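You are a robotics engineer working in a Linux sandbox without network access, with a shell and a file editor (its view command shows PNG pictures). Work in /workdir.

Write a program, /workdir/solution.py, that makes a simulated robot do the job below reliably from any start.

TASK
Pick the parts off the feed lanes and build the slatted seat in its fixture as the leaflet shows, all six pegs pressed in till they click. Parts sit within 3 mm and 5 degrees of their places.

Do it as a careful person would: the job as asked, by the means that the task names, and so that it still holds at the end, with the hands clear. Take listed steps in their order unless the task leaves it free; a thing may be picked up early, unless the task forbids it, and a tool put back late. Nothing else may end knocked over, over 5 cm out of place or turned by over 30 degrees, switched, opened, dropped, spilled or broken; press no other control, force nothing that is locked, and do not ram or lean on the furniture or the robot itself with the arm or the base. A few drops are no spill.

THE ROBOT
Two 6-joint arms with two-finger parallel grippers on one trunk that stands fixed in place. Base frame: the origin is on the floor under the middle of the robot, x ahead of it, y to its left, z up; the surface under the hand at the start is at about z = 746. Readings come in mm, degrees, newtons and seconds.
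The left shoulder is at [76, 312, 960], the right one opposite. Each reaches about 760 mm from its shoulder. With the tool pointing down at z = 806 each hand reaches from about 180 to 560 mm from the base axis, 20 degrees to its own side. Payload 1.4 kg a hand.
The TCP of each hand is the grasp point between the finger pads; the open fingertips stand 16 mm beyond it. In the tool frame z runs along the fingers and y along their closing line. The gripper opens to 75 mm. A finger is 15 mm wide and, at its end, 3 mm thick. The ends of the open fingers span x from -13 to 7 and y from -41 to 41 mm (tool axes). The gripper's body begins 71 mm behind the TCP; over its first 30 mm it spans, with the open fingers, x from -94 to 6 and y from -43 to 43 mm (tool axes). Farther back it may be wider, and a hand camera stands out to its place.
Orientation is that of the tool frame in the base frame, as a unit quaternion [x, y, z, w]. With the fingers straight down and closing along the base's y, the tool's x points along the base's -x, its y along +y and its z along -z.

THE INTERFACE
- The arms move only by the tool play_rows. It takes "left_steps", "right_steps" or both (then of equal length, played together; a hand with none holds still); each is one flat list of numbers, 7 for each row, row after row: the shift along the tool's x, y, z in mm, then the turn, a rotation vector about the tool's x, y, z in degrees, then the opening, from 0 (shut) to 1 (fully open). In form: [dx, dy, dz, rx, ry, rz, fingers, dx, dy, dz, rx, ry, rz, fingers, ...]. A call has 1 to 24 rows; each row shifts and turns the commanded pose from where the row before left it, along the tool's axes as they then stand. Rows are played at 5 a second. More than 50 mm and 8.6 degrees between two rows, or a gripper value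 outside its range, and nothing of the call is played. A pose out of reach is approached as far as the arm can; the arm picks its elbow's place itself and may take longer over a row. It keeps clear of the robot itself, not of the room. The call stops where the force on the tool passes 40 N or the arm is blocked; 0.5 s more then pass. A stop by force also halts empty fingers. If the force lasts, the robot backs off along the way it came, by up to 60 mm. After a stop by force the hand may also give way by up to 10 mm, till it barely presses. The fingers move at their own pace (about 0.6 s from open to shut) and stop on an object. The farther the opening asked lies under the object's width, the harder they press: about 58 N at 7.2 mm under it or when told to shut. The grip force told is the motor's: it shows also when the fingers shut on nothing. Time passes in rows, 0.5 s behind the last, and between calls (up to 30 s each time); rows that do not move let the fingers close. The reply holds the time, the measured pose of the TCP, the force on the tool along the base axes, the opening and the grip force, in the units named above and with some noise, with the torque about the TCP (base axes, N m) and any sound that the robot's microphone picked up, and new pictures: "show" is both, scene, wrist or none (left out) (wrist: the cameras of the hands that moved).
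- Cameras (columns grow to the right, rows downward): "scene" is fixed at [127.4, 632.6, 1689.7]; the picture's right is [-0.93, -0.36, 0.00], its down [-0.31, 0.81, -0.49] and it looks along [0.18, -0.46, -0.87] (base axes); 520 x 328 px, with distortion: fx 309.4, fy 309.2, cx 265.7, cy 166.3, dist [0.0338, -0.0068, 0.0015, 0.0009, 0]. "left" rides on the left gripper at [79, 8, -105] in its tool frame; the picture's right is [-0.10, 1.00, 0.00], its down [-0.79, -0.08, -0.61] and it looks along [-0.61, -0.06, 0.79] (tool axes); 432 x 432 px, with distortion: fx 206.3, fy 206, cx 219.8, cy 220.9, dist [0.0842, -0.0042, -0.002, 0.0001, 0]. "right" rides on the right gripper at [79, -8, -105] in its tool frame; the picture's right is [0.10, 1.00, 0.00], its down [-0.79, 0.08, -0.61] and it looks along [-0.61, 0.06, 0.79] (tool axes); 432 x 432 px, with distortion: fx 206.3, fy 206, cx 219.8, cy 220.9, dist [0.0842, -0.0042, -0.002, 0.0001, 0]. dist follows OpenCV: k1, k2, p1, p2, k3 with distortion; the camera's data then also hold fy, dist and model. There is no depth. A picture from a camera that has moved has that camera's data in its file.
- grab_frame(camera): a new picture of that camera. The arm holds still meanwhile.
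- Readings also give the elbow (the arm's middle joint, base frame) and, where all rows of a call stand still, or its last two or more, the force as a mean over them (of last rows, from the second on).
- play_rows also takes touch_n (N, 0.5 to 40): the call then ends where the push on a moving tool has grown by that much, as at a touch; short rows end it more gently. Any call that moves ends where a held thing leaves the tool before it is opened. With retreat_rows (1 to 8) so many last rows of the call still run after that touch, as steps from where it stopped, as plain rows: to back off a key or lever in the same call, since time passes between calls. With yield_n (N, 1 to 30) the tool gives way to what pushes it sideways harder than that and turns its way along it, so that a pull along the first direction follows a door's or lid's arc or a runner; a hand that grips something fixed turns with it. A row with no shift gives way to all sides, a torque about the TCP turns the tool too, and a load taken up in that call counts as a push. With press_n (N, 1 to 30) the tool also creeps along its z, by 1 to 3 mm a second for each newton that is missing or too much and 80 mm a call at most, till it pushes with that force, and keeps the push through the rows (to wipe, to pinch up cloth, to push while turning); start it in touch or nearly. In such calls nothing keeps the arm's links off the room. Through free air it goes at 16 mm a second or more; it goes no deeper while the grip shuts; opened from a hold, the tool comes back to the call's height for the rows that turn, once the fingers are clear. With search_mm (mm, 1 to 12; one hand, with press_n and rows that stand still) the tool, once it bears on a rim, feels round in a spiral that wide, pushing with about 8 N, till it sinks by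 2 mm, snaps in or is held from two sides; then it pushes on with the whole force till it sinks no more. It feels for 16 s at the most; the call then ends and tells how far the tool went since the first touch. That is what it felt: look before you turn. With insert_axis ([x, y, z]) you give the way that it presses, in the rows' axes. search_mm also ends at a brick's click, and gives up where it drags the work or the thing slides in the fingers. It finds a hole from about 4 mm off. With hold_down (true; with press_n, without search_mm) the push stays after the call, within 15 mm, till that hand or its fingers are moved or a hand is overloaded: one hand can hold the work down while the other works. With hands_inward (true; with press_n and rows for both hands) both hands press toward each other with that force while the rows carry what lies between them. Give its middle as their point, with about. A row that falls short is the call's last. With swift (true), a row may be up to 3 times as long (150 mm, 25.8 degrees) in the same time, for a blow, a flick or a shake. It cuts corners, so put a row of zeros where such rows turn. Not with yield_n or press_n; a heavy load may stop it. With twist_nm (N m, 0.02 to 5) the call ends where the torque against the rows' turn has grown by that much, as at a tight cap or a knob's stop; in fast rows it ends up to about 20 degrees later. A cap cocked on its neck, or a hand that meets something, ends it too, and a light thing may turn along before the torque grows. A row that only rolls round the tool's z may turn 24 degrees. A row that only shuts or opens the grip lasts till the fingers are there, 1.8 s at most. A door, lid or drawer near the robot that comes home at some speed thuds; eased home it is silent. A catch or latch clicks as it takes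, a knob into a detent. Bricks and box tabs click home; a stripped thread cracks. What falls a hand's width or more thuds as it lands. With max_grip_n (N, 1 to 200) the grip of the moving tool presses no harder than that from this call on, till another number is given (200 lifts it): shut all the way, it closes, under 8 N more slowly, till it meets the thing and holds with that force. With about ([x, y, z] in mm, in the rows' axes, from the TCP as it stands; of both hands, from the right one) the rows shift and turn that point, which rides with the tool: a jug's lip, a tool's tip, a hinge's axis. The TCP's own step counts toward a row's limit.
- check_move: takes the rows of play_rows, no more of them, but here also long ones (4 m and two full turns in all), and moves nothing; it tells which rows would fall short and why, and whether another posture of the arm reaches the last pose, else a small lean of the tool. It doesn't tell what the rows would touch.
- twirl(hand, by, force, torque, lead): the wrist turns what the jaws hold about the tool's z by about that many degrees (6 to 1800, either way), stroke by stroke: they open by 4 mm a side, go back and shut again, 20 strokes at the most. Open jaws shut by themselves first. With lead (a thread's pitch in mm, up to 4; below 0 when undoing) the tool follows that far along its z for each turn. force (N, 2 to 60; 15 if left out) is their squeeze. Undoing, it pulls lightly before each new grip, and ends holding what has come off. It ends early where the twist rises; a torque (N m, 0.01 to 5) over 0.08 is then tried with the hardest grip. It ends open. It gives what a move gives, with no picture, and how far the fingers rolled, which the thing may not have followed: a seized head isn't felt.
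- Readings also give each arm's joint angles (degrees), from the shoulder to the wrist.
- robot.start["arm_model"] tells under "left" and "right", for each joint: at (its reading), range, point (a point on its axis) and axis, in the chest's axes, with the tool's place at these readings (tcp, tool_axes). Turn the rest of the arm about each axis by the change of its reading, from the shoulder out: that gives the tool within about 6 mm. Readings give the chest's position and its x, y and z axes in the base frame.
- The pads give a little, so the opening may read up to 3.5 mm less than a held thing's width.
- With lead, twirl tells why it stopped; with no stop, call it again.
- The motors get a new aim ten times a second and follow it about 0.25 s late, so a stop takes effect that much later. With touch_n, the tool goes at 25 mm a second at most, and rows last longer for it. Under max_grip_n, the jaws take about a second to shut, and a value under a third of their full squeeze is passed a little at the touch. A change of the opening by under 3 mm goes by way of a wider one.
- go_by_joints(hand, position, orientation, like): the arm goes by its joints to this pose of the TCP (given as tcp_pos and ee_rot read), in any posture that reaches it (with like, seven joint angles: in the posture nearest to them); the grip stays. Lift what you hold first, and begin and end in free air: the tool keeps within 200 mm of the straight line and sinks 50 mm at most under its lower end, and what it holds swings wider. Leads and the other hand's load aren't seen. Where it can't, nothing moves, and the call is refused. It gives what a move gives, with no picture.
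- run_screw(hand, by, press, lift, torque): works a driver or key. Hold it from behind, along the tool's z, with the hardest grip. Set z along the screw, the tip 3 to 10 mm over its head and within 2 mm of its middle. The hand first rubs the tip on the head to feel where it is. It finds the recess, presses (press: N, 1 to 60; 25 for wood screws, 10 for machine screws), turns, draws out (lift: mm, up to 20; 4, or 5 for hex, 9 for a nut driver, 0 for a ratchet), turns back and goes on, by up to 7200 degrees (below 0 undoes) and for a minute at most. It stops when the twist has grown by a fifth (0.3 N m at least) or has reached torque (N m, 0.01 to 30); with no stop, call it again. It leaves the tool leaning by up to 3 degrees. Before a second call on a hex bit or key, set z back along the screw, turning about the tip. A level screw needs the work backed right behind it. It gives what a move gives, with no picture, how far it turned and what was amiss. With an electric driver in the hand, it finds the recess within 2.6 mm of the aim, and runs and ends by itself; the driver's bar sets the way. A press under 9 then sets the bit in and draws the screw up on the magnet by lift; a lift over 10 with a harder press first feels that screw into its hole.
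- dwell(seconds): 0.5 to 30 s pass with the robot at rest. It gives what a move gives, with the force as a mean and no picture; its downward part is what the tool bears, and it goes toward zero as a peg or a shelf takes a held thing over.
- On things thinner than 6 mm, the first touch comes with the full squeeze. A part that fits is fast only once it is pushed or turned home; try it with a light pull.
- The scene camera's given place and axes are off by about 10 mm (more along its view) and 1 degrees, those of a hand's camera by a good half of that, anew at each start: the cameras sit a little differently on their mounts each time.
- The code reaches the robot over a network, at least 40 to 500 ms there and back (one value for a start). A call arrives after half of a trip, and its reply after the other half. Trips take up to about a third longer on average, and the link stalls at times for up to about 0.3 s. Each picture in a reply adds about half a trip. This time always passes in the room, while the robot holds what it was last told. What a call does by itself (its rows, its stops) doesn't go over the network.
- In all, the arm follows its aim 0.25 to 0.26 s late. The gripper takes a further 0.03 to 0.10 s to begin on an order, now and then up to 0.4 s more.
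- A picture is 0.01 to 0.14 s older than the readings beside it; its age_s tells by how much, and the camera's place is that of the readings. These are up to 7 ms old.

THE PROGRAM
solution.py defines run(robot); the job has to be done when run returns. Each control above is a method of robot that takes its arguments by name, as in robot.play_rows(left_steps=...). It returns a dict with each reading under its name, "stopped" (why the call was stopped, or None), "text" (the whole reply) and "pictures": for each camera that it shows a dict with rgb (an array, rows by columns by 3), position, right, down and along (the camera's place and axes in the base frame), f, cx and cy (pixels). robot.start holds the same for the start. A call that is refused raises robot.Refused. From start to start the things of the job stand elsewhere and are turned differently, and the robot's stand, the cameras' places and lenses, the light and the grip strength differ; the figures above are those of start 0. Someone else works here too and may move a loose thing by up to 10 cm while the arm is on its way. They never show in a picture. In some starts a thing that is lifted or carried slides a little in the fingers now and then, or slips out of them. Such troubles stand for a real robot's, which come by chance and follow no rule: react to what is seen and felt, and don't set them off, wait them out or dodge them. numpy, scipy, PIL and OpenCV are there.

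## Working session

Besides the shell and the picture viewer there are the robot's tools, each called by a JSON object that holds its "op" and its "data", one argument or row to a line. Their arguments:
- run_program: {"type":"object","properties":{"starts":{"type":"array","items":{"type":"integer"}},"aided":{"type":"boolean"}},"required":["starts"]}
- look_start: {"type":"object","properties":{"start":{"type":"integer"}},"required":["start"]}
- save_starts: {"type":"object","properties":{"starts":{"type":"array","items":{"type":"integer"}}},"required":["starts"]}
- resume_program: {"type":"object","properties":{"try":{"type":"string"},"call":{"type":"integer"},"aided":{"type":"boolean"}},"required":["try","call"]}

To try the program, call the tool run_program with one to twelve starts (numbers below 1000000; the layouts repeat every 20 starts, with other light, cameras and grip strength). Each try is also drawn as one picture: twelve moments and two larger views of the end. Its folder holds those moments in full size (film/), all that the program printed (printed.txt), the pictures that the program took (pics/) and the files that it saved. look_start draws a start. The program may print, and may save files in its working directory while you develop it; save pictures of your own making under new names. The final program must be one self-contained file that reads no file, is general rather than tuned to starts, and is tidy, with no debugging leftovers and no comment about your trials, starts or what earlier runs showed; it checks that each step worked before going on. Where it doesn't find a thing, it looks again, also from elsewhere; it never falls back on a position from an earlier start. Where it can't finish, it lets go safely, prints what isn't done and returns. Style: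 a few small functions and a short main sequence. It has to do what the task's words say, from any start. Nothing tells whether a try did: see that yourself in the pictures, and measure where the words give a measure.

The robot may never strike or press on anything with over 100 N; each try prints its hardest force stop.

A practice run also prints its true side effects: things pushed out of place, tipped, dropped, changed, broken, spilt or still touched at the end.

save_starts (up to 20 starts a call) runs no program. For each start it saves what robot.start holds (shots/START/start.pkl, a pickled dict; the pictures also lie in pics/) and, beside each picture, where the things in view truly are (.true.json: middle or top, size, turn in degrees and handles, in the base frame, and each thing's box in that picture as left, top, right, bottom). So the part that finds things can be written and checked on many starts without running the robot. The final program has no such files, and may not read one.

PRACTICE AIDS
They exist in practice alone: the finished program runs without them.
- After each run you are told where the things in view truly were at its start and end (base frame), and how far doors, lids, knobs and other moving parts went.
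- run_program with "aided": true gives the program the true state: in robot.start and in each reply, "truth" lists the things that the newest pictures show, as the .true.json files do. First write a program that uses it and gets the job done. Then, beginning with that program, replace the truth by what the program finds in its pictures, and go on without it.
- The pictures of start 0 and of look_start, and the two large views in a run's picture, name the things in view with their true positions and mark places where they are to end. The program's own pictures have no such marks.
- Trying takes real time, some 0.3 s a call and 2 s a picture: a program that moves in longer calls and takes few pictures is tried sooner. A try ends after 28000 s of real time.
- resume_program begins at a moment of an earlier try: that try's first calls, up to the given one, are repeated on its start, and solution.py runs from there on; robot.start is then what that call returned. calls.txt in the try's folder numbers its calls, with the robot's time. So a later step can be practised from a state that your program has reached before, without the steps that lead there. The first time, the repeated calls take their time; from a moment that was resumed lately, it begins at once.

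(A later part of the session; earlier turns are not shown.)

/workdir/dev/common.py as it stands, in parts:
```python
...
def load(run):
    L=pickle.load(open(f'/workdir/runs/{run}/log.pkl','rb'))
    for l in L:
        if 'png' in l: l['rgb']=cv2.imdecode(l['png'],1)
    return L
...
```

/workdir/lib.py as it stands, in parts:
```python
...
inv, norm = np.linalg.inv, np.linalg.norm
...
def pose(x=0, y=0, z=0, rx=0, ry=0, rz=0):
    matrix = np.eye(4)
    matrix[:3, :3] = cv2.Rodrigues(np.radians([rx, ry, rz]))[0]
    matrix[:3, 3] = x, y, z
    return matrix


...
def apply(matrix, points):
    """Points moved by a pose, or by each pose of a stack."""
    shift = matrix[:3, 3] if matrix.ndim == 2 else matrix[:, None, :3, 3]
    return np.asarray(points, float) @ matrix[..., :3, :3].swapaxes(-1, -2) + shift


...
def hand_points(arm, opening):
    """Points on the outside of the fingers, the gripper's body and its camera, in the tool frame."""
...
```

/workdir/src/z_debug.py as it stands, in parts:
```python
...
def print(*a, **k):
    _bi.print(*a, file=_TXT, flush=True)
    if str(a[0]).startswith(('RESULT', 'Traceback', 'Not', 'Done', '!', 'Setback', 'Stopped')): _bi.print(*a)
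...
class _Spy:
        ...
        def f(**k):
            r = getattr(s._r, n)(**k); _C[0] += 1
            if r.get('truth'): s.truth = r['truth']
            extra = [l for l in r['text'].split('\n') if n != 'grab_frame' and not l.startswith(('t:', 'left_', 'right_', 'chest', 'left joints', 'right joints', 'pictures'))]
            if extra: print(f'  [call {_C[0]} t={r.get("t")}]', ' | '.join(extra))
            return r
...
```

{"op": "run_program", "data": {
  "starts": [40,44],
  "aided": true
}}

```text
start 40: the program ran to its end; ended at 55 s after 260 calls; force stops 0; side effects: none; picture: runs/029_start40/film.png
truly, at the start (base frame, mm): pale seat slat middle [330.0, 528.0, 791.0], turned 0.0 degrees; brown seat slat middle [330.0, 393.0, 791.0], turned 0.0 degrees; pale seat slat middle [330.0, -209.0, 791.0], turned 0.0 degrees; brown seat slat middle [330.0, -344.0, 791.0], turned 0.0 degrees; pale seat slat middle [330.0, 258.0, 791.0], turned 0.0 degrees; square side rail middle [330.0, 317.0, 789.0], turned 0.0 degrees; square side rail middle [330.0, -150.0, 789.0], turned 0.0 degrees; flat cross rail middle [330.0, 457.0, 788.0], turned 0.0 degrees; flat cross rail middle [330.0, -280.0, 788.0], turned 0.0 degrees; brown peg middle [501.0, 176.0, 762.0], turned 150.0 degrees; brown peg middle [569.0, 284.0, 762.0], turned 46.0 degrees; brown peg middle [542.0, 375.0, 762.0], turned 168.0 degrees; brown peg middle [595.0, -173.0, 762.0], turned -25.0 degrees; brown peg middle [542.0, -138.0, 762.0], turned 94.0 degrees; brown peg middle [555.0, -179.0, 762.0], turned -107.0 degrees
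truly, at the end (base frame, mm): pale seat slat middle [330.0, 528.0, 791.0], turned 0.0 degrees; brown seat slat middle [330.0, 393.0, 791.0], turned 0.0 degrees; pale seat slat middle [330.0, -209.0, 791.0], turned 0.0 degrees; brown seat slat middle [330.0, -344.0, 791.0], turned 0.0 degrees; pale seat slat middle [330.0, 258.0, 791.0], turned 0.0 degrees; square side rail middle [330.0, 317.0, 789.0], turned 0.0 degrees; square side rail middle [330.0, -150.0, 789.0], turned 0.0 degrees; flat cross rail middle [330.0, 457.0, 788.0], turned 0.0 degrees; flat cross rail middle [330.0, -280.0, 788.0], turned 0.0 degrees; brown peg middle [501.0, 176.0, 762.0], turned 150.0 degrees; brown peg middle [569.0, 284.0, 762.0], turned 46.0 degrees; brown peg middle [542.0, 375.0, 762.0], turned 168.0 degrees; brown peg middle [595.0, -173.0, 762.0], turned -25.0 degrees; brown peg middle [542.0, -138.0, 762.0], turned 94.0 degrees; brown peg middle [555.0, -179.0, 762.0], turned -107.0 degrees
RESULT right hand would fall short: row 13, 14, 15, 16, 17, 18, 19, 20, 21, 22, 23 (row 13: the arm would meet the robot's body; short by 10.0 mm and 0.0 degrees; no clear posture reaches the last pose from here)

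start 44: the program ran to its end; ended at 76 s after 260 calls; force stops 0; side effects: none; picture: runs/029_start44/film.png
truly, at the start (base frame, mm): pale seat slat middle [330.0, 528.0, 791.0], turned 0.0 degrees; brown seat slat middle [330.0, 393.0, 791.0], turned 0.0 degrees; pale seat slat middle [330.0, -209.0, 791.0], turned 0.0 degrees; brown seat slat middle [330.0, -344.0, 791.0], turned 0.0 degrees; pale seat slat middle [330.0, 258.0, 791.0], turned 0.0 degrees; square side rail middle [330.0, 317.0, 789.0], turned 0.0 degrees; square side rail middle [330.0, -150.0, 789.0], turned 0.0 degrees; flat cross rail middle [330.0, 457.0, 788.0], turned 0.0 degrees; flat cross rail middle [330.0, -280.0, 788.0], turned 0.0 degrees; brown peg middle [498.0, 108.0, 762.0], turned 108.0 degrees; brown peg middle [608.0, 371.0, 762.0], turned 26.0 degrees; brown peg middle [497.0, -5.0, 762.0], turned 164.0 degrees; brown peg middle [673.0, 198.0, 762.0], turned -70.0 degrees; brown peg middle [497.0, 69.0, 762.0], turned 106.0 degrees
truly, at the end (base frame, mm): pale seat slat middle [330.0, 528.0, 791.0], turned 0.0 degrees; brown seat slat middle [330.0, 393.0, 791.0], turned 0.0 degrees; pale seat slat middle [330.0, -209.0, 791.0], turned 0.0 degrees; brown seat slat middle [330.0, -344.0, 791.0], turned 0.0 degrees; pale seat slat middle [330.0, 258.0, 791.0], turned 0.0 degrees; square side rail middle [330.0, 317.0, 789.0], turned 0.0 degrees; square side rail middle [330.0, -150.0, 789.0], turned 0.0 degrees; flat cross rail middle [330.0, 457.0, 788.0], turned 0.0 degrees; flat cross rail middle [330.0, -280.0, 788.0], turned 0.0 degrees; brown peg middle [498.0, 108.0, 762.0], turned 108.0 degrees; brown peg middle [608.0, 371.0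, 762.0], turned 26.0 degrees; brown peg middle [497.0, -5.0, 762.0], turned 164.0 degrees; brown peg middle [673.0, 198.0, 762.0], turned -70.0 degrees; brown peg middle [497.0, 69.0, 762.0], turned 106.0 degrees
RESULT right hand would fall short: row 1, 2, 3, 4, 5, 6, 7, 8, 9, 10, 11, 12, 13, 14, 15, 16, 17, 18, 19, 20, 21, 22, 23 (row 1: the arm would meet the other arm; short by 229.0 mm and 68.0 degrees; no clear posture reaches the last pose from here)
```

```bash
cd /workdir; cat > dev/body.py <<'E'
import pickle,re,sys
sys.path.insert(0,'/workdir')
from lib import *
np.set_printoptions(suppress=True,linewidth=200,precision=0)
D=[]
for s in (40,44):
    for name,y,z,R,g,t in pickle.load(open(f'/workdir/runs/029_start{s}/body.pkl','rb')):
        m=re.search(r"\(row (\d+): the arm would meet the robot's body; short by ([\d.]+) mm",t)
        if m and int(m.group(1))>1:
            k=int(m.group(1)); x=330-10*(k-1)+float(m.group(2))
            D.append((name,x,y,z,R,g,float(m.group(2))))
        elif 'short' not in t: D.append((name,-1,y,z,R,g,0))
if __name__=='__main__':
    print(len(D))
    rows=[]
    for name,x,y,z,R,g,sh in D:
        if x>0 and abs(R[0,0])<1e-6: rows.append((z,name[0],x,y,R[:3,0]*100,R[:3,2]*100,g,sh))
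    for r in sorted(rows,key=lambda r:r[0])[::2]: print('%.0f %s x=%.0f y=%.0f'%r[:4],*r[4:])
E
python3 dev/body.py
```

```text
396
745 l x=217 y=244 [  -0. -100.   -1.] [-16.   1. -99.] 0.25 7.0
746 r x=232 y=-142 [ -0. -96. -28.] [  4.  28. -96.] 0.25 12.0
747 r x=220 y=-116 [  -0. -100.    4.] [-10.  -4. -99.] 0.25 10.0
747 r x=239 y=157 [ -0. -93. -37.] [ 15.  37. -92.] 0.25 9.0
749 l x=224 y=47 [ -0.  99. -16.] [ -7. -16. -98.] 1.0 4.0
750 l x=235 y=176 [-0. 98. 22.] [ 13.  22. -97.] 1.0 5.0
751 r x=220 y=-186 [  -0. -100.   -7.] [-11.   7. -99.] 0.55 10.0
752 l x=233 y=-128 [ -0.  96. -27.] [ 11. -27. -96.] 1.0 3.0
753 r x=238 y=-94 [ -0. -99.  15.] [ 15. -15. -98.] 1.0 8.0
758 r x=228 y=-157 [ -0. -91. -41.] [ -2.  41. -91.] 1.0 8.0
760 l x=218 y=242 [-0. 98. 18.] [-15.  17. -97.] 1.0 8.0
760 r x=238 y=-37 [  -0. -100.    6.] [ 16.  -6. -98.] 0.55 8.0
762 l x=225 y=-177 [ -0.  93. -38.] [ -5. -38. -92.] 1.0 5.0
763 l x=229 y=175 [ -0.  94. -34.] [  2. -34. -94.] 0.55 9.0
764 l x=225 y=88 [ -0.  94. -33.] [ -7. -33. -94.] 0.25 5.0
764 r x=235 y=-176 [ -0. -99.  10.] [ 11. -10. -99.] 0.55 5.0
766 r x=228 y=119 [ -0. -96. -28.] [ -1.  28. -96.] 0.55 8.0
767 r x=230 y=-116 [  -0. -100.    5.] [   3.   -5. -100.] 0.55 10.0
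767 r x=238 y=-143 [ -0. -98. -18.] [ 15.  17. -97.] 0.55 8.0
768 l x=226 y=227 [ -0. -96.  29.] [ -2. -29. -96.] 0.25 6.0
770 l x=230 y=-48 [ -0. 100.   3.] [   5.    3. -100.] 1.0 10.0
771 r x=229 y=-144 [ -0. -97.  26.] [  2. -26. -97.] 0.25 9.0
772 l x=228 y=225 [ -0. -95.  30.] [ -0. -30. -95.] 1.0 8.0
773 r x=226 y=-83 [ -0. -99.  16.] [ -2. -16. -99.] 1.0 6.0
774 l x=217 y=-107 [ -0.  96. -27.] [-17. -26. -95.] 0.25 7.0
775 l x=220 y=193 [ -0. 100.  -5.] [-12.  -5. -99.] 0.25 10.0
777 l x=235 y=103 [ -0.  98. -19.] [ 12. -19. -97.] 1.0 5.0
778 r x=225 y=-87 [ -0. -98. -18.] [ -7.  18. -98.] 1.0 5.0
778 r x=218 y=-146 [ -0. -99. -16.] [-16.  15. -98.] 1.0 8.0
779 r x=226 y=-122 [  -0. -100.   -5.] [  -4.    5. -100.] 1.0 6.0
780 r x=232 y=-46 [  -0. -100.    6.] [   6.   -6. -100.] 1.0 12.0
782 r x=224 y=-126 [  -0. -100.   -7.] [-10.   7. -99.] 0.25 4.0
783 l x=224 y=21 [-0. 93. 38.] [ -7.  38. -92.] 1.0 4.0
784 l x=219 y=248 [-0. 98. 21.] [-13.  21. -97.] 0.25 9.0
785 l x=219 y=93 [-0. 95. 31.] [-14.  30. -94.] 0.25 9.0
786 r x=225 y=-123 [ -0. -96.  27.] [ -7. -27. -96.] 0.25 5.0
787 r x=238 y=-113 [ -0. -99. -12.] [ 14.  12. -98.] 0.55 8.0
788 r x=234 y=-99 [  -0. -100.    0.] [   9.   -0. -100.] 0.25 4.0
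789 r x=228 y=-122 [ -0. -96.  28.] [ -2. -28. -96.] 1.0 8.0
789 r x=234 y=-192 [-0. 97. 24.] [  8.  24. -97.] 1.0 4.0
791 r x=236 y=-1 [ -0. -97.  25.] [ 13. -24. -96.] 0.25 6.0
792 r x=234 y=-98 [  -0. -100.    1.] [ 10.  -1. -99.] 0.55 4.0
793 r x=217 y=-167 [-0. 91. 41.] [-17.  41. -90.] 1.0 7.0
796 l x=220 y=-9 [ -0.  99. -12.] [-10. -12. -99.] 0.25 10.0
796 l x=232 y=69 [ -0.  96. -28.] [  6. -28. -96.] 0.25 12.0
796 r x=239 y=-136 [  -0. -100.    8.] [ 17.  -8. -98.] 1.0 9.0
797 r x=230 y=30 [ -0. -95. -30.] [  4.  30. -95.] 1.0 10.0
799 l x=234 y=234 [-0. 96. 29.] [ 10.  29. -95.] 1.0 4.0
799 r x=234 y=-159 [ -0. -99. -14.] [ 10.  13. -99.] 0.55 4.0
800 r x=222 y=-127 [  -0. -100.   10.] [-10. -10. -99.] 1.0 12.0
801 r x=224 y=-191 [  -0. -100.    3.] [  -7.   -3. -100.] 1.0 4.0
803 r x=222 y=-76 [  -0. -100.    6.] [-10.  -6. -99.] 0.25 12.0
814 r x=232 y=-168 [ -0. -95. -33.] [  8.  33. -94.] 1.0 12.0
818 r x=228 y=-182 [ -0. -98. -22.] [  7.  22. -97.] 0.25 8.0
824 r x=222 y=-198 [ -0. -94. -34.] [  3.  34. -94.] 0.25 12.0
829 r x=217 y=-167 [ -0. -98.  22.] [ -8. -22. -97.] 0.25 7.0
833 r x=229 y=-57 [ -0. -96.  29.] [  3. -29. -96.] 0.55 9.0
838 r x=218 y=-4 [ -0. -98.  17.] [  3. -17. -98.] 1.0 8.0
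842 l x=208 y=124 [ -0.  96. -27.] [-12. -26. -96.] 0.55 8.0
849 l x=210 y=-1 [ -0.  94. -34.] [ -3. -34. -94.] 1.0 10.0
855 l x=209 y=-81 [ -0. 100.   5.] [ 12.   5. -99.] 0.25 9.0
862 l x=210 y=188 [-0. 94. 33.] [  5.  33. -94.] 1.0 10.0
864 l x=207 y=13 [ -0.  95. -31.] [  9. -30. -95.] 0.55 7.0
869 r x=209 y=-171 [ -0. -92.  39.] [ 15. -38. -91.] 0.25 9.0
876 r x=120 y=-130 [ -0. -99.  11.] [ -2. -11. -99.] 0.55 10.0
879 l x=202 y=196 [ -0.  99. -14.] [ 17. -13. -98.] 0.55 12.0
884 l x=176 y=178 [ -0. -98.  17.] [-17. -17. -97.] 0.25 6.0
894 l x=132 y=207 [-0. 91. 42.] [ -7.  42. -90.] 0.25 12.0
```

```bash
cd /workdir; cat > dev/body2.py <<'E'
from body import *
from scipy.optimize import least_squares
np.set_printoptions(suppress=True,linewidth=200,precision=1)
class A: pass
S=[d for d in D if d[1]>135]
T=np.array([pose(x,y,z)@R for n,x,y,z,R,g,sh in S]); side=np.array([1 if d[0]=='left' else -1 for d in S])
def dist(p,X,Z,lo=None):
    b=np.stack([p[...,0]-X,p[...,2]-Z],-1)
    return norm(np.maximum(b,0),axis=-1)+np.minimum(b.max(-1),0)
a=A(); a.side=1
H=hand_points(a,75)
P=apply(T,H)
def res(v): return dist(P,v[0],v[1]).min(1)-v[2]
r=least_squares(res,[140,890,25],loss='soft_l1',f_scale=2); print(r.x, np.percentile(r.fun,[1,5,25,50,75,95,99]))
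# free points model
def pts(v):
    q=v[3:].reshape(-1,3); return np.vstack([q,q*[1,-1,1]])
def res2(v):
    return np.r_[dist(apply(T,pts(v)),v[0],v[1]).min(1)-v[2], 0.03*(v-v0)]
v0=np.r_[r.x, 7,60,-62, -62,60,-62, -94,44,-70, -94,44,-130, 94,20,-106, 94,20,-140, 7,40,16, -30,44,-130]
r2=least_squares(res2,v0,loss='soft_l1',f_scale=2); print(r2.x[:3]); print(r2.x[3:].reshape(-1,3)); f=r2.fun[:len(T)]; print(np.percentile(f,[1,5,25,50,75,95,99]))
k=dist(apply(T,pts(r2.x)),*r2.x[:2]).argmin(1)%8
print(np.bincount(k))
for i in np.argsort(-abs(f))[:12]: print(f[i].round(1),k[i],S[i][0],T[i][:3,3],T[i][:3,0],T[i][:3,2])
E
cd dev; python3 body2.py
```

```text
[224.2 914.7 -56.9] [-18.7 -10.8  -2.   -0.    2.    8.9  15.5]
[220.5 924.8 -50.5]
[[   3.2   58.   -55.2]
 [ -71.5   57.9  -55.7]
 [ -90.7   58.4  -62.9]
 [ -90.2   35.6 -136.5]
 [  94.5   -0.  -125.7]
 [  69.4    7.4 -132.9]
 [  -2.5   41.3    2.5]
 [ -29.4   40.  -133. ]]
[-7.1 -3.8 -1.1 -0.1  1.1  8.2 14.5]
[116  14 110   4  54   0  81]
46.8 4 left [258.  200.9 899.1] [-0.7  0.3 -0.7] [ 0.6 -0.4 -0.7]
45.9 0 left [235.  196.6 888.7] [-0.8  0.5 -0.4] [ 0.5  0.1 -0.9]
-25.7 4 left [ 297.  -189.8  745.4] [-0.7  0.3 -0.7] [ 0.7 -0.1 -0.7]
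20.0 6 left [224.   85.9 822.7] [ 0.6  0.7 -0.4] [-0.2 -0.4 -0.9]
15.4 0 right [ 226.  -184.9  841.5] [ 0.7 -0.7 -0.1] [ 0.   0.2 -1. ]
14.2 6 left [181.  174.8 888.4] [-0.  -1.   0.1] [-0.1 -0.1 -1. ]
13.7 6 left [176.  177.6 884. ] [-0.  -1.   0.2] [-0.2 -0.2 -1. ]
13.2 4 left [238.  146.1 761.6] [-0.6 -0.7 -0.4] [-0.   0.5 -0.9]
12.9 1 right [233.  -82.2 818. ] [ 0.6 -0.7 -0.4] [-0.1  0.4 -0.9]
12.4 6 right [218.  144.7 836.7] [ 0.5 -0.5 -0.7] [-0.2  0.7 -0.7]
12.3 6 left [211.  249.4 897.3] [ 0.2 -1.   0.3] [ 0.2 -0.2 -0.9]
12.1 0 right [ 234.  -180.   789.4] [-0.5  0.7 -0.5] [ 0.  -0.5 -0.8]
```

```bash
cd /workdir; ls; wc -l src/*; cat mk.sh res.sh; cat src/a_geom.py src/b_see.py
```

```text
__pycache__
dev
lib.py
mk.sh
pics
res.sh
runs
shots
solution.py
src
src_bak1
src_bak2
src_bak3
src_bak4
start0
v
vw.py
    11 src/_res.txt
   211 src/a_geom.py
   167 src/b_see.py
   231 src/c_arm.py
   331 src/d_survey.py
   167 src/e_parts.py
   214 src/f_pegs.py
    28 src/x_body.txt
    16 src/x_fric.txt
     8 src/x_peg1.txt
    16 src/x_probe.txt
    85 src/y_main.py
    81 src/z_debug.py
  1566 total
cd /workdir/src; cat [a-y]_*.py > ../lib.py
if [ "$1" = final ]; then grep -v '#D$' ../lib.py > ../solution.py; else cat ../lib.py z_debug.py ${1:-} > ../solution.py; fi
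python3 -m py_compile ../solution.py
# usage: sh res.sh RUN CALL body.txt
cd /workdir
python3 - "$1" "$2" "$3" <<'PY'
import sys, base64
run, call, body = sys.argv[1:]
b = base64.b64encode(open(f'runs/{run}/state{int(call):04d}.pkl', 'rb').read()).decode()
open('src/_res.txt', 'w').write(f'\nimport base64 as _b64\n_ST = _pk.loads(_b64.b64decode("{b}"))\n' + open('src/' + body).read())
PY
sh mk.sh _res.txt
"""Build the slatted seat: five slats, two side rails, two cross rails, six pegs.

Box models of the fixture and the parts are fitted to the edges in the wrist pictures. Each fit also
calibrates the arm that took the picture. Lengths are in mm, angles in degrees, poses are 4 x 4 matrices.
The world frame is that of the fixture: origin in the middle of its plate, x away from the robot, z up.
"""
import itertools

import cv2
import numpy as np
from scipy.optimize import linear_sum_assignment
from scipy.spatial.transform import Rotation

inv, norm = np.linalg.inv, np.linalg.norm


class Failed(Exception):
    """A step that cannot be finished."""


# ---------------------------------------------------------------- poses

def pose(x=0, y=0, z=0, rx=0, ry=0, rz=0):
    matrix = np.eye(4)
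    matrix[:3, :3] = cv2.Rodrigues(np.radians([rx, ry, rz]))[0]
    matrix[:3, 3] = x, y, z
    return matrix


def twist(matrix):
    """The six numbers from which pose() makes this matrix."""
    return np.r_[matrix[:3, 3], Rotation.from_matrix(matrix[:3, :3]).as_rotvec(degrees=True)]


def unit(vectors):
    return vectors / (norm(vectors, axis=-1, keepdims=True) + 1e-9)


def dot(a, b):
    return (a * b).sum(-1)


def apply(matrix, points):
    """Points moved by a pose, or by each pose of a stack."""
    shift = matrix[:3, 3] if matrix.ndim == 2 else matrix[:, None, :3, 3]
    return np.asarray(points, float) @ matrix[..., :3, :3].swapaxes(-1, -2) + shift


def adjoint(matrix):
    """Turns a small twist about the axes of this pose into one about the axes of its parent frame."""
    turn, out = matrix[:3, :3], np.zeros((6, 6))
    out[:3, :3] = out[3:, 3:] = turn
    out[:3, 3:] = np.radians(np.cross(matrix[:3, 3], turn.T).T)
    return out


def spread(*sigma):
    return np.diag(np.square(sigma, dtype=float))


def between(start, end, share):
    step = twist(inv(start) @ end)
    return start @ pose(*step * share)


def grid(*axes):
    return np.array(list(itertools.product(*axes)), float)


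def poses(twists):
    out = np.tile(np.eye(4), (len(twists), 1, 1))
    out[:, :3, :3] = Rotation.from_rotvec(twists[:, 3:], degrees=True).as_matrix()
    out[:, :3, 3] = twists[:, :3]
    return out


def raised(at, height):
    return pose(z=height) @ at


def backed(tool, by):
    return tool @ pose(z=-by)


DOWN = pose(ry=180)


# ---------------------------------------------------------------- shapes

def box(x0, x1, y0, y1, z0, z1):
    return np.sort([[x0, y0, z0], [x1, y1, z1]], axis=0).astype(float)


def inside(boxes, points):
    return ((points[:, None] > boxes[:, 0]) & (points[:, None] < boxes[:, 1])).all(2).any(1)


def hidden(boxes, eye, points):
    """Which points lie behind one of the boxes."""
    ray = points - eye
    ray[abs(ray) < 1e-6] = 1e-6
    a, b = (boxes[:, 0] - eye) / ray[:, None], (boxes[:, 1] - eye) / ray[:, None]
    enter, leave = np.minimum(a, b).max(2), np.maximum(a, b).min(2)
    return ((enter < leave) & (leave > 0) & (enter < 1 - 0.8 / norm(ray, axis=1)[:, None])).any(1)


def box_edges(boxes, fillet, pitch=5):
    """Samples on the outer edges of a body made of boxes: point, direction, the two faces' normals, fillet."""
    axes, out = np.eye(3), []
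    for (low, high), a, i, j in itertools.product(boxes, range(3), (0, 1), (0, 1)):
        u, v = (a + 1) % 3, (a + 2) % 3
        one, two = axes[u] * (2 * i - 1), axes[v] * (2 * j - 1)
        count = max(1, round((high[a] - low[a]) / pitch))
        for k in range(count):
            point = low + (high - low) * (axes[a] * (k + 0.5) / count + axes[u] * i + axes[v] * j)
            if not inside(boxes, point + 0.1 * np.array([one - two, two - one, one + two])).any():
                out.append((point, axes[a], one, two, fillet))
    return out


def rim_edges(x, z, radius, face=1, fillet=0, count=14):
    """Samples round a level circle: the mouth of a hole, or with a fillet the end of a cylinder."""
    out = []
    for angle in np.arange(count) * 2 * np.pi / count:
        radial, up = np.array([np.cos(angle), np.sin(angle), 0]), np.array([0, 0, face])
        out.append(([x, 0, z] + radius * radial, np.cross([0, 0, 1], radial), up, radial if fillet else up, fillet))
    return out


def outline_edge(point, along, radius=0):
    """A sample that is in sight from all sides: on a plain line, or on the flank of a cylinder round it."""
    return point, along, np.zeros(3), np.zeros(3), radius


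class Shape:
    def __init__(self, boxes, edges, bright=False):
        self.boxes, self.bright = np.array(boxes).reshape(-1, 2, 3), bright
        self.points, self.along, self.one, self.two, self.fillet = (np.array(column, float) for column in zip(*edges))


def bar(size, notch_at, notch_width, notch_depth, holes):
    """A part along x with two notches in its top, or with a negative depth in its underside."""
    length, width, height = np.array(size) / 2
    cuts = [-length, *np.sort([s * notch_at + t * notch_width / 2 for s in (-1, 1) for t in (-1, 1)]), length]
    thin = (-height, height - notch_depth) if notch_depth > 0 else (-height - notch_depth, height)
    boxes = np.array([box(a, b, -width, width, *(thin if k % 2 else (-height, height)))
                      for k, (a, b) in enumerate(zip(cuts, cuts[1:]))])
    rims = [rim_edges(x, thin[1] if abs(x) == notch_at else height, 5.35) for x in holes]
    shape = Shape(boxes, box_edges(boxes, 0.7) + sum(rims, []))
    shape.size, shape.holes = np.array(size, float), holes
    shape.corners = grid((-length, length), (-width, width), (-height, height))
    return shape


def fixture_shape():
    boxes = []
    for s in (-1, 1):
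        boxes += [box(x - 7.7, x + 7.7, s * 112, s * 134, 0, 8.4) for x in (-87, -29, 29, 87)]
        boxes += [box(s * 137.4, s * 151.1, y - 20, y + 20, 0, 23.7) for y in (-90, 90)]
        boxes += [box(-136.5, 136.5, s * 140.3, s * 153, 0, 8.6)]
    return Shape(boxes, box_edges(np.array(boxes), 1.8, 4), bright=True)


def stand_shape():
    """The peg rack behind the fixture and the end walls of the feed lanes."""
    boxes = np.array([box(204, 237.2, -135.5, 135.5, -11, 27.6),
                      box(146.5, 171.2, -440, -168, -11, 70.3), box(146.5, 171.2, 168, 530, -11, 70.3)])
    return Shape(boxes, [edge for edge in box_edges(boxes, 1, 8) if edge[0][0] > 200 or edge[0][2] > 69])


def leaflet_shape():
    """The leaflet's front page, with x up the page and z out of it, and the room behind it."""
    page = box_edges(box(0, 297, -210, 210, -0.3, 0)[None], 0, 8)
    return Shape([box(0, 297, -210, 210, -150, -0.3)], page, bright=True)


def peg_shape():
    """A peg along z, with the middle of its head at the origin."""
    boxes, edges = [], rim_edges(0, -40, 4.8, -1, 0.7, 12) + rim_edges(0, -5, 9, -1, 0.7, 28) + rim_edges(0, 5, 9, 1, 0.7, 28)
    for low, high, r in ((-40, -5, 4.8), (-5, 5, 9)):
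        boxes += [box(-r * np.cos(a), r * np.cos(a), -r * np.sin(a), r * np.sin(a), low, high) for a in (0.3, 0.79, 1.27)]
        edges += [outline_edge([0, 0, z], [0, 0, way], r) for z in np.arange(low + 1.5, high - 1, 1.5) for way in (-1, 1)]
    return Shape(boxes, edges)


FINGER_OUTSIDE = np.array([[7, 21.3, -45.1], [7, 14.7, -29.3], [7, 7.1, -11], [7, 4.3, 4.8], [7, 2.9, 12.6]])
FINGER_BACK = np.array([[-6.3, 0, 14.9], [-17.2, 0, 2.5], [-25.2, 0, -9.7], [-36.2, 0, -26.4]])
FINGER_TIP = np.array([[6.5, 0.2, 16.2], [6.5, 1.6, 16.2]])
FINGER_ROOT = np.array([[7, 23, -62], [7, 0, -62], [-62, 0, -62]])


def finger_line(line, opening, side):
    return (line + [0, opening / 2, 0]) * [1, side, 1]


def finger_shape(opening):
    """The outline of both fingers as the hand's camera sees it, in the tool frame."""
    edges = []
    for side, line in itertools.product((-1, 1), (FINGER_OUTSIDE, FINGER_BACK, FINGER_TIP)):
        line = finger_line(line, opening, side)
        edges += [outline_edge(a + t * (b - a), unit(b - a))
                  for a, b in zip(line, line[1:]) for t in (0.1, 0.3, 0.5, 0.7, 0.9)]
    return Shape([], edges)


FIXTURE, STAND, LEAFLET, PEG = fixture_shape(), stand_shape(), leaflet_shape(), peg_shape()
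SHAPES = {"pale slat": bar((280, 42, 18), 90, 28, 5, (-90, 90)),
          "brown slat": bar((280, 42, 18), 90, 28, 5, ()),
          "side rail": bar((274, 27, 28), 116, 33, 10, (-116, 0, 116)),
          "cross rail": bar((262, 32, 19), 90, 28, -9, (-90, 90))}
TABLE = -10.0


# ---------------------------------------------------------------- seeing

class Thing:
    """A shape with a pose and its covariance. The pose of a held thing is kept in the camera's frame."""

    def __init__(self, kind, shape, at, cov, held=False, support=0.0, samples=0):
        self.kind, self.shape, self.pose, self.cov, self.held = kind, shape, at, cov, held
        self.support, self.samples, self.clicked = support, samples, False


class View:
    """A picture, with the pose of its camera in the world and that pose's covariance.

    Colours are balanced on the grey gripper, which fills the middle of the picture's lower edge.
    """

    def __init__(self, picture, camera, cov):
        self.rgb, self.pose, self.cov = picture["rgb"].astype(np.float32), camera, cov
        self.lens = np.array([[picture["f"], 0, picture["cx"]], [0, picture["fy"], picture["cy"]], [0, 0, 1]])
        self.dist = np.array(picture["dist"], float)
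        self.smooth = cv2.GaussianBlur(self.rgb, (0, 0), 0.6)
        self.clear = np.zeros(self.rgb.shape[:2], np.float32)
        self.clear[4:-4, 4:-4] = 1
        red, green, _ = np.moveaxis(self.smooth / unit(self.rgb[-30:, 150:-150].mean((0, 1))) / 3 ** 0.5, 2, 0)
        self.redness = cv2.GaussianBlur((red - green) / (red + green + 20), (0, 0), 1.5).astype(np.float32)

    def project(self, points):
        """Pixels of points given in the camera's frame."""
        depth = np.maximum(points[..., 2], 1)
        x, y = points[..., 0] / depth, points[..., 1] / depth
        r2, (k1, k2, p1, p2) = np.minimum(x * x + y * y, 4), self.dist[:4]
        scale = 1 + k1 * r2 + k2 * r2 * r2
        x, y = x * scale + 2 * p1 * x * y + p2 * (r2 + 2 * x * x), y * scale + p1 * (r2 + 2 * y * y) + 2 * p2 * x * y
        return np.stack([x, y], -1) * np.diag(self.lens)[:2] + self.lens[:2, 2]

    def pixels(self, points):
        return self.project(apply(inv(self.pose), points))

    def rays(self, pixels):
        flat = cv2.undistortPoints(np.array(pixels, float).reshape(-1, 1, 2), self.lens, self.dist)[:, 0]
        return np.c_[flat, np.ones(len(flat))] @ self.pose[:3, :3].T

    def on_level(self, pixels, height):
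        rays, eye = self.rays(pixels), self.pose[:3, 3]
        return eye + rays * (height - eye[2]) / rays[:, 2:]

    def mask_hand(self, mount, opening):
        outline = lambda points: np.round(self.project(apply(inv(mount), points))).astype(np.int32)
        for side in (-1, 1):
            edge = np.vstack([FINGER_ROOT[:1], FINGER_OUTSIDE, FINGER_TIP[::-1], FINGER_BACK, FINGER_ROOT[2:]])
            cv2.fillPoly(self.clear, [outline(finger_line(edge, opening, side))], 0)
        root = outline([[7, y, -52] for y in (-70, 0, 70)])
        cv2.fillPoly(self.clear, [np.vstack([root, [[root[2, 0], 999], [root[0, 0], 999]]]).astype(np.int32)], 0)
        self.clear = cv2.erode(self.clear, np.ones((5, 5)))

    def seen_from(self, thing):
        return thing.pose if thing.held else inv(self.pose) @ thing.pose


def sample(image, pixels):
    pixels = pixels.astype(np.float32)
    flat = pixels.reshape(pixels.shape[0], -1, 2)
    out = cv2.remap(image, flat[..., 0], flat[..., 1], cv2.INTER_LINEAR)
    return out.reshape(pixels.shape[:-1] + image.shape[2:])


def project_edges(view, shape, places, pick=slice(None)):
    """For each place of the shape before the camera: its edge samples, their pixels, outward normals and weights."""
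    turn, shift = places[:, :3, :3], places[:, None, :3, 3]
    along, one, two, corner = shape.along[pick], shape.one[pick], shape.two[pick], (shape.one + shape.two)[pick]
    sight = unit(-shift @ turn - shape.points[pick])
    least, most = np.sort([dot(sight, one), dot(sight, two)], axis=0)
    contour = (least < 0) & (most > 0.08) | ~corner.any(1)
    crease = (least > 0.15) & (corner[:, 2] > 0 if shape.bright else True)
    aside = unit(np.cross(along, sight))
    aside *= np.where(dot(aside, corner) < 0, -1, 1)[..., None]
    points = shape.points[pick] + shape.fillet[pick, None] * (np.where(crease[..., None], unit(corner), aside) - corner)
    at = lambda p: apply(places, p)
    pixels = view.project(at(points))
    step, outward = (view.project(at(points + way)) - pixels for way in (0.5 * along, corner * [0.3, 0.3, 0]))
    normal = unit(step)[..., ::-1] * [1, -1]
    normal *= np.where(dot(outward, normal) < 0, -1, 1)[..., None]
    in_sight = (norm(step, axis=-1) > 0.1) & (at(points)[..., 2] > 15) & (sample(view.clear, pixels) > 0.9)
    return points, pixels, normal, (contour + 0.6 * crease) * in_sight


def rate(view, shape, places, blur, most=160):
    """How well the picture's edges agree with the shape at each of these places before the camera."""
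    image = cv2.GaussianBlur(np.sqrt(view.rgb + 10), (0, 0), blur)
    gx, gy = (cv2.Sobel(image, -1, *order) * blur for order in ((1, 0), (0, 1)))
    pick = np.random.default_rng(0).permutation(len(shape.points))[:most * 3]
    scores = []
    for chunk in np.array_split(places, len(places) // 400 + 1):
        _, pixels, normal, weight = project_edges(view, shape, chunk, pick)
        x, y, nx, ny = sample(gx, pixels), sample(gy, pixels), normal[..., :1], normal[..., 1:]
        across, along = x * nx + y * ny, norm(x * ny - y * nx, axis=-1)
        across = np.maximum(-across.sum(-1), 0) / 3 ** 0.5 if shape.bright else norm(across, axis=-1)
        scores.append(((np.sqrt(across) - np.sqrt(along)) * weight).sum(1) / (weight.sum(1) + 0.08 * len(pick)))
    return np.concatenate(scores)


def find_edges(view, shape, pixels, normal, reach):
    """The offset along each normal to the likeliest edge in the picture, and that edge's strength."""
    steps = np.arange(-int(2.5 * reach + 1.5) - 0.5, int(2.5 * reach + 1.5) + 0.6, 0.5)
    line = pixels[:, None] + normal[:, None] * steps[:, None]
    profile = sum(sample(view.smooth, line + k * normal[:, None, ::-1] * [1, -1]) for k in (-1, 0, 1)) / 3
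    slope, steps = profile[:, 2:] - profile[:, :-2], steps[2:-2]
    slope = np.maximum(-slope.mean(2), 0) if shape.bright else norm(slope, axis=2) / 3 ** 0.5
    before, here, after = slope[:, :-2], slope[:, 1:-1], slope[:, 2:]
    peak = (here >= before) & (here > after) & (here > (12 if shape.bright else 3.5))
    best = (np.arange(len(here)), (peak * np.sqrt(here) * np.exp(-0.5 * (steps / reach) ** 2)).argmax(1))
    fine = 0.25 * (before - after)[best] / np.minimum((before - 2 * here + after)[best], -1e-6)
    return steps[best[1]] + fine, (here * peak)[best]


def match(view, thing, things, reach):
    """Pair the thing's visible edge samples with edges in the picture."""
    place = view.seen_from(thing)
    points, pixels, normal, weight = (a[0] for a in project_edges(view, thing.shape, place[None]))
    index, lifted = np.flatnonzero(weight), points + thing.shape.fillet[:, None] * (thing.shape.one + thing.shape.two)
    for other in things:
        if len(index) and len(other.shape.boxes):
            back = inv(view.seen_from(other))
            index = index[~hidden(other.shape.boxes, back[:3, 3], apply(back @ place, lifted[index]))]
    thing.samples, thing.support = len(index), 0.0
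    if len(index) < 6:
        return None
    offset, strength = find_edges(view, thing.shape, pixels[index], normal[index], reach)
    thing.support = np.average((strength > 0) & (abs(offset) < 0.9), weights=weight[index] ** 3)
    found = pixels[index] + normal[index] * offset[:, None]
    return points[index], found, normal[index], weight[index] * np.minimum(strength / 20, 1)


def linearise(view, place, points, found, normal):
    """The pixel errors of matched samples, and their derivatives by a twist of the thing."""
    error = lambda p: dot(view.project(apply(place, p)) - found, normal)
    now = error(points)
    by_shift = np.array([error(points + 0.01 * axis) - now for axis in np.eye(3)]).T / 0.01
    return now, np.c_[by_shift, np.radians(np.cross(points, by_shift))]


def fit(view, things, reaches=(3, 2, 1.5, 1, 1), scenery=()):
    """Move the camera and the things, each within its covariance, until their edges lie on the picture's."""
    items = [view, *things]
    first, prior = [inv(item.pose) for item in items], [inv(item.cov) for item in items]
    for reach in reaches:
        matches = [match(view, thing, [*things, *scenery], reach) for thing in things]
        for _ in range(2):
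            info, pull = np.zeros((len(items) * 6,) * 2), np.zeros(len(items) * 6)
            for k, item in enumerate(items):
                own = np.arange(6) + 6 * k
                info[np.ix_(own, own)] += prior[k]
                pull[own] += prior[k] @ twist(first[k] @ item.pose)
                if k and matches[k - 1]:
                    place = view.seen_from(item)
                    error, slope = linearise(view, place, *matches[k - 1][:3])
                    slope = np.c_[-slope @ adjoint(inv(place)) * (not item.held), slope]
                    weight, both = matches[k - 1][3] / (1 + (2 * error / reach) ** 2), np.r_[0:6, own]
                    info[np.ix_(both, both)] += slope.T @ (slope * weight[:, None])
                    pull[both] += slope.T @ (weight * error)
            for item, step in zip(items, -np.linalg.solve(info, pull).reshape(-1, 6)):
                item.pose = item.pose @ pose(*step)
    cov = inv(info)
    for k, item in enumerate(items):
        item.cov = cov[6 * k:6 * k + 6, 6 * k:6 * k + 6]
```

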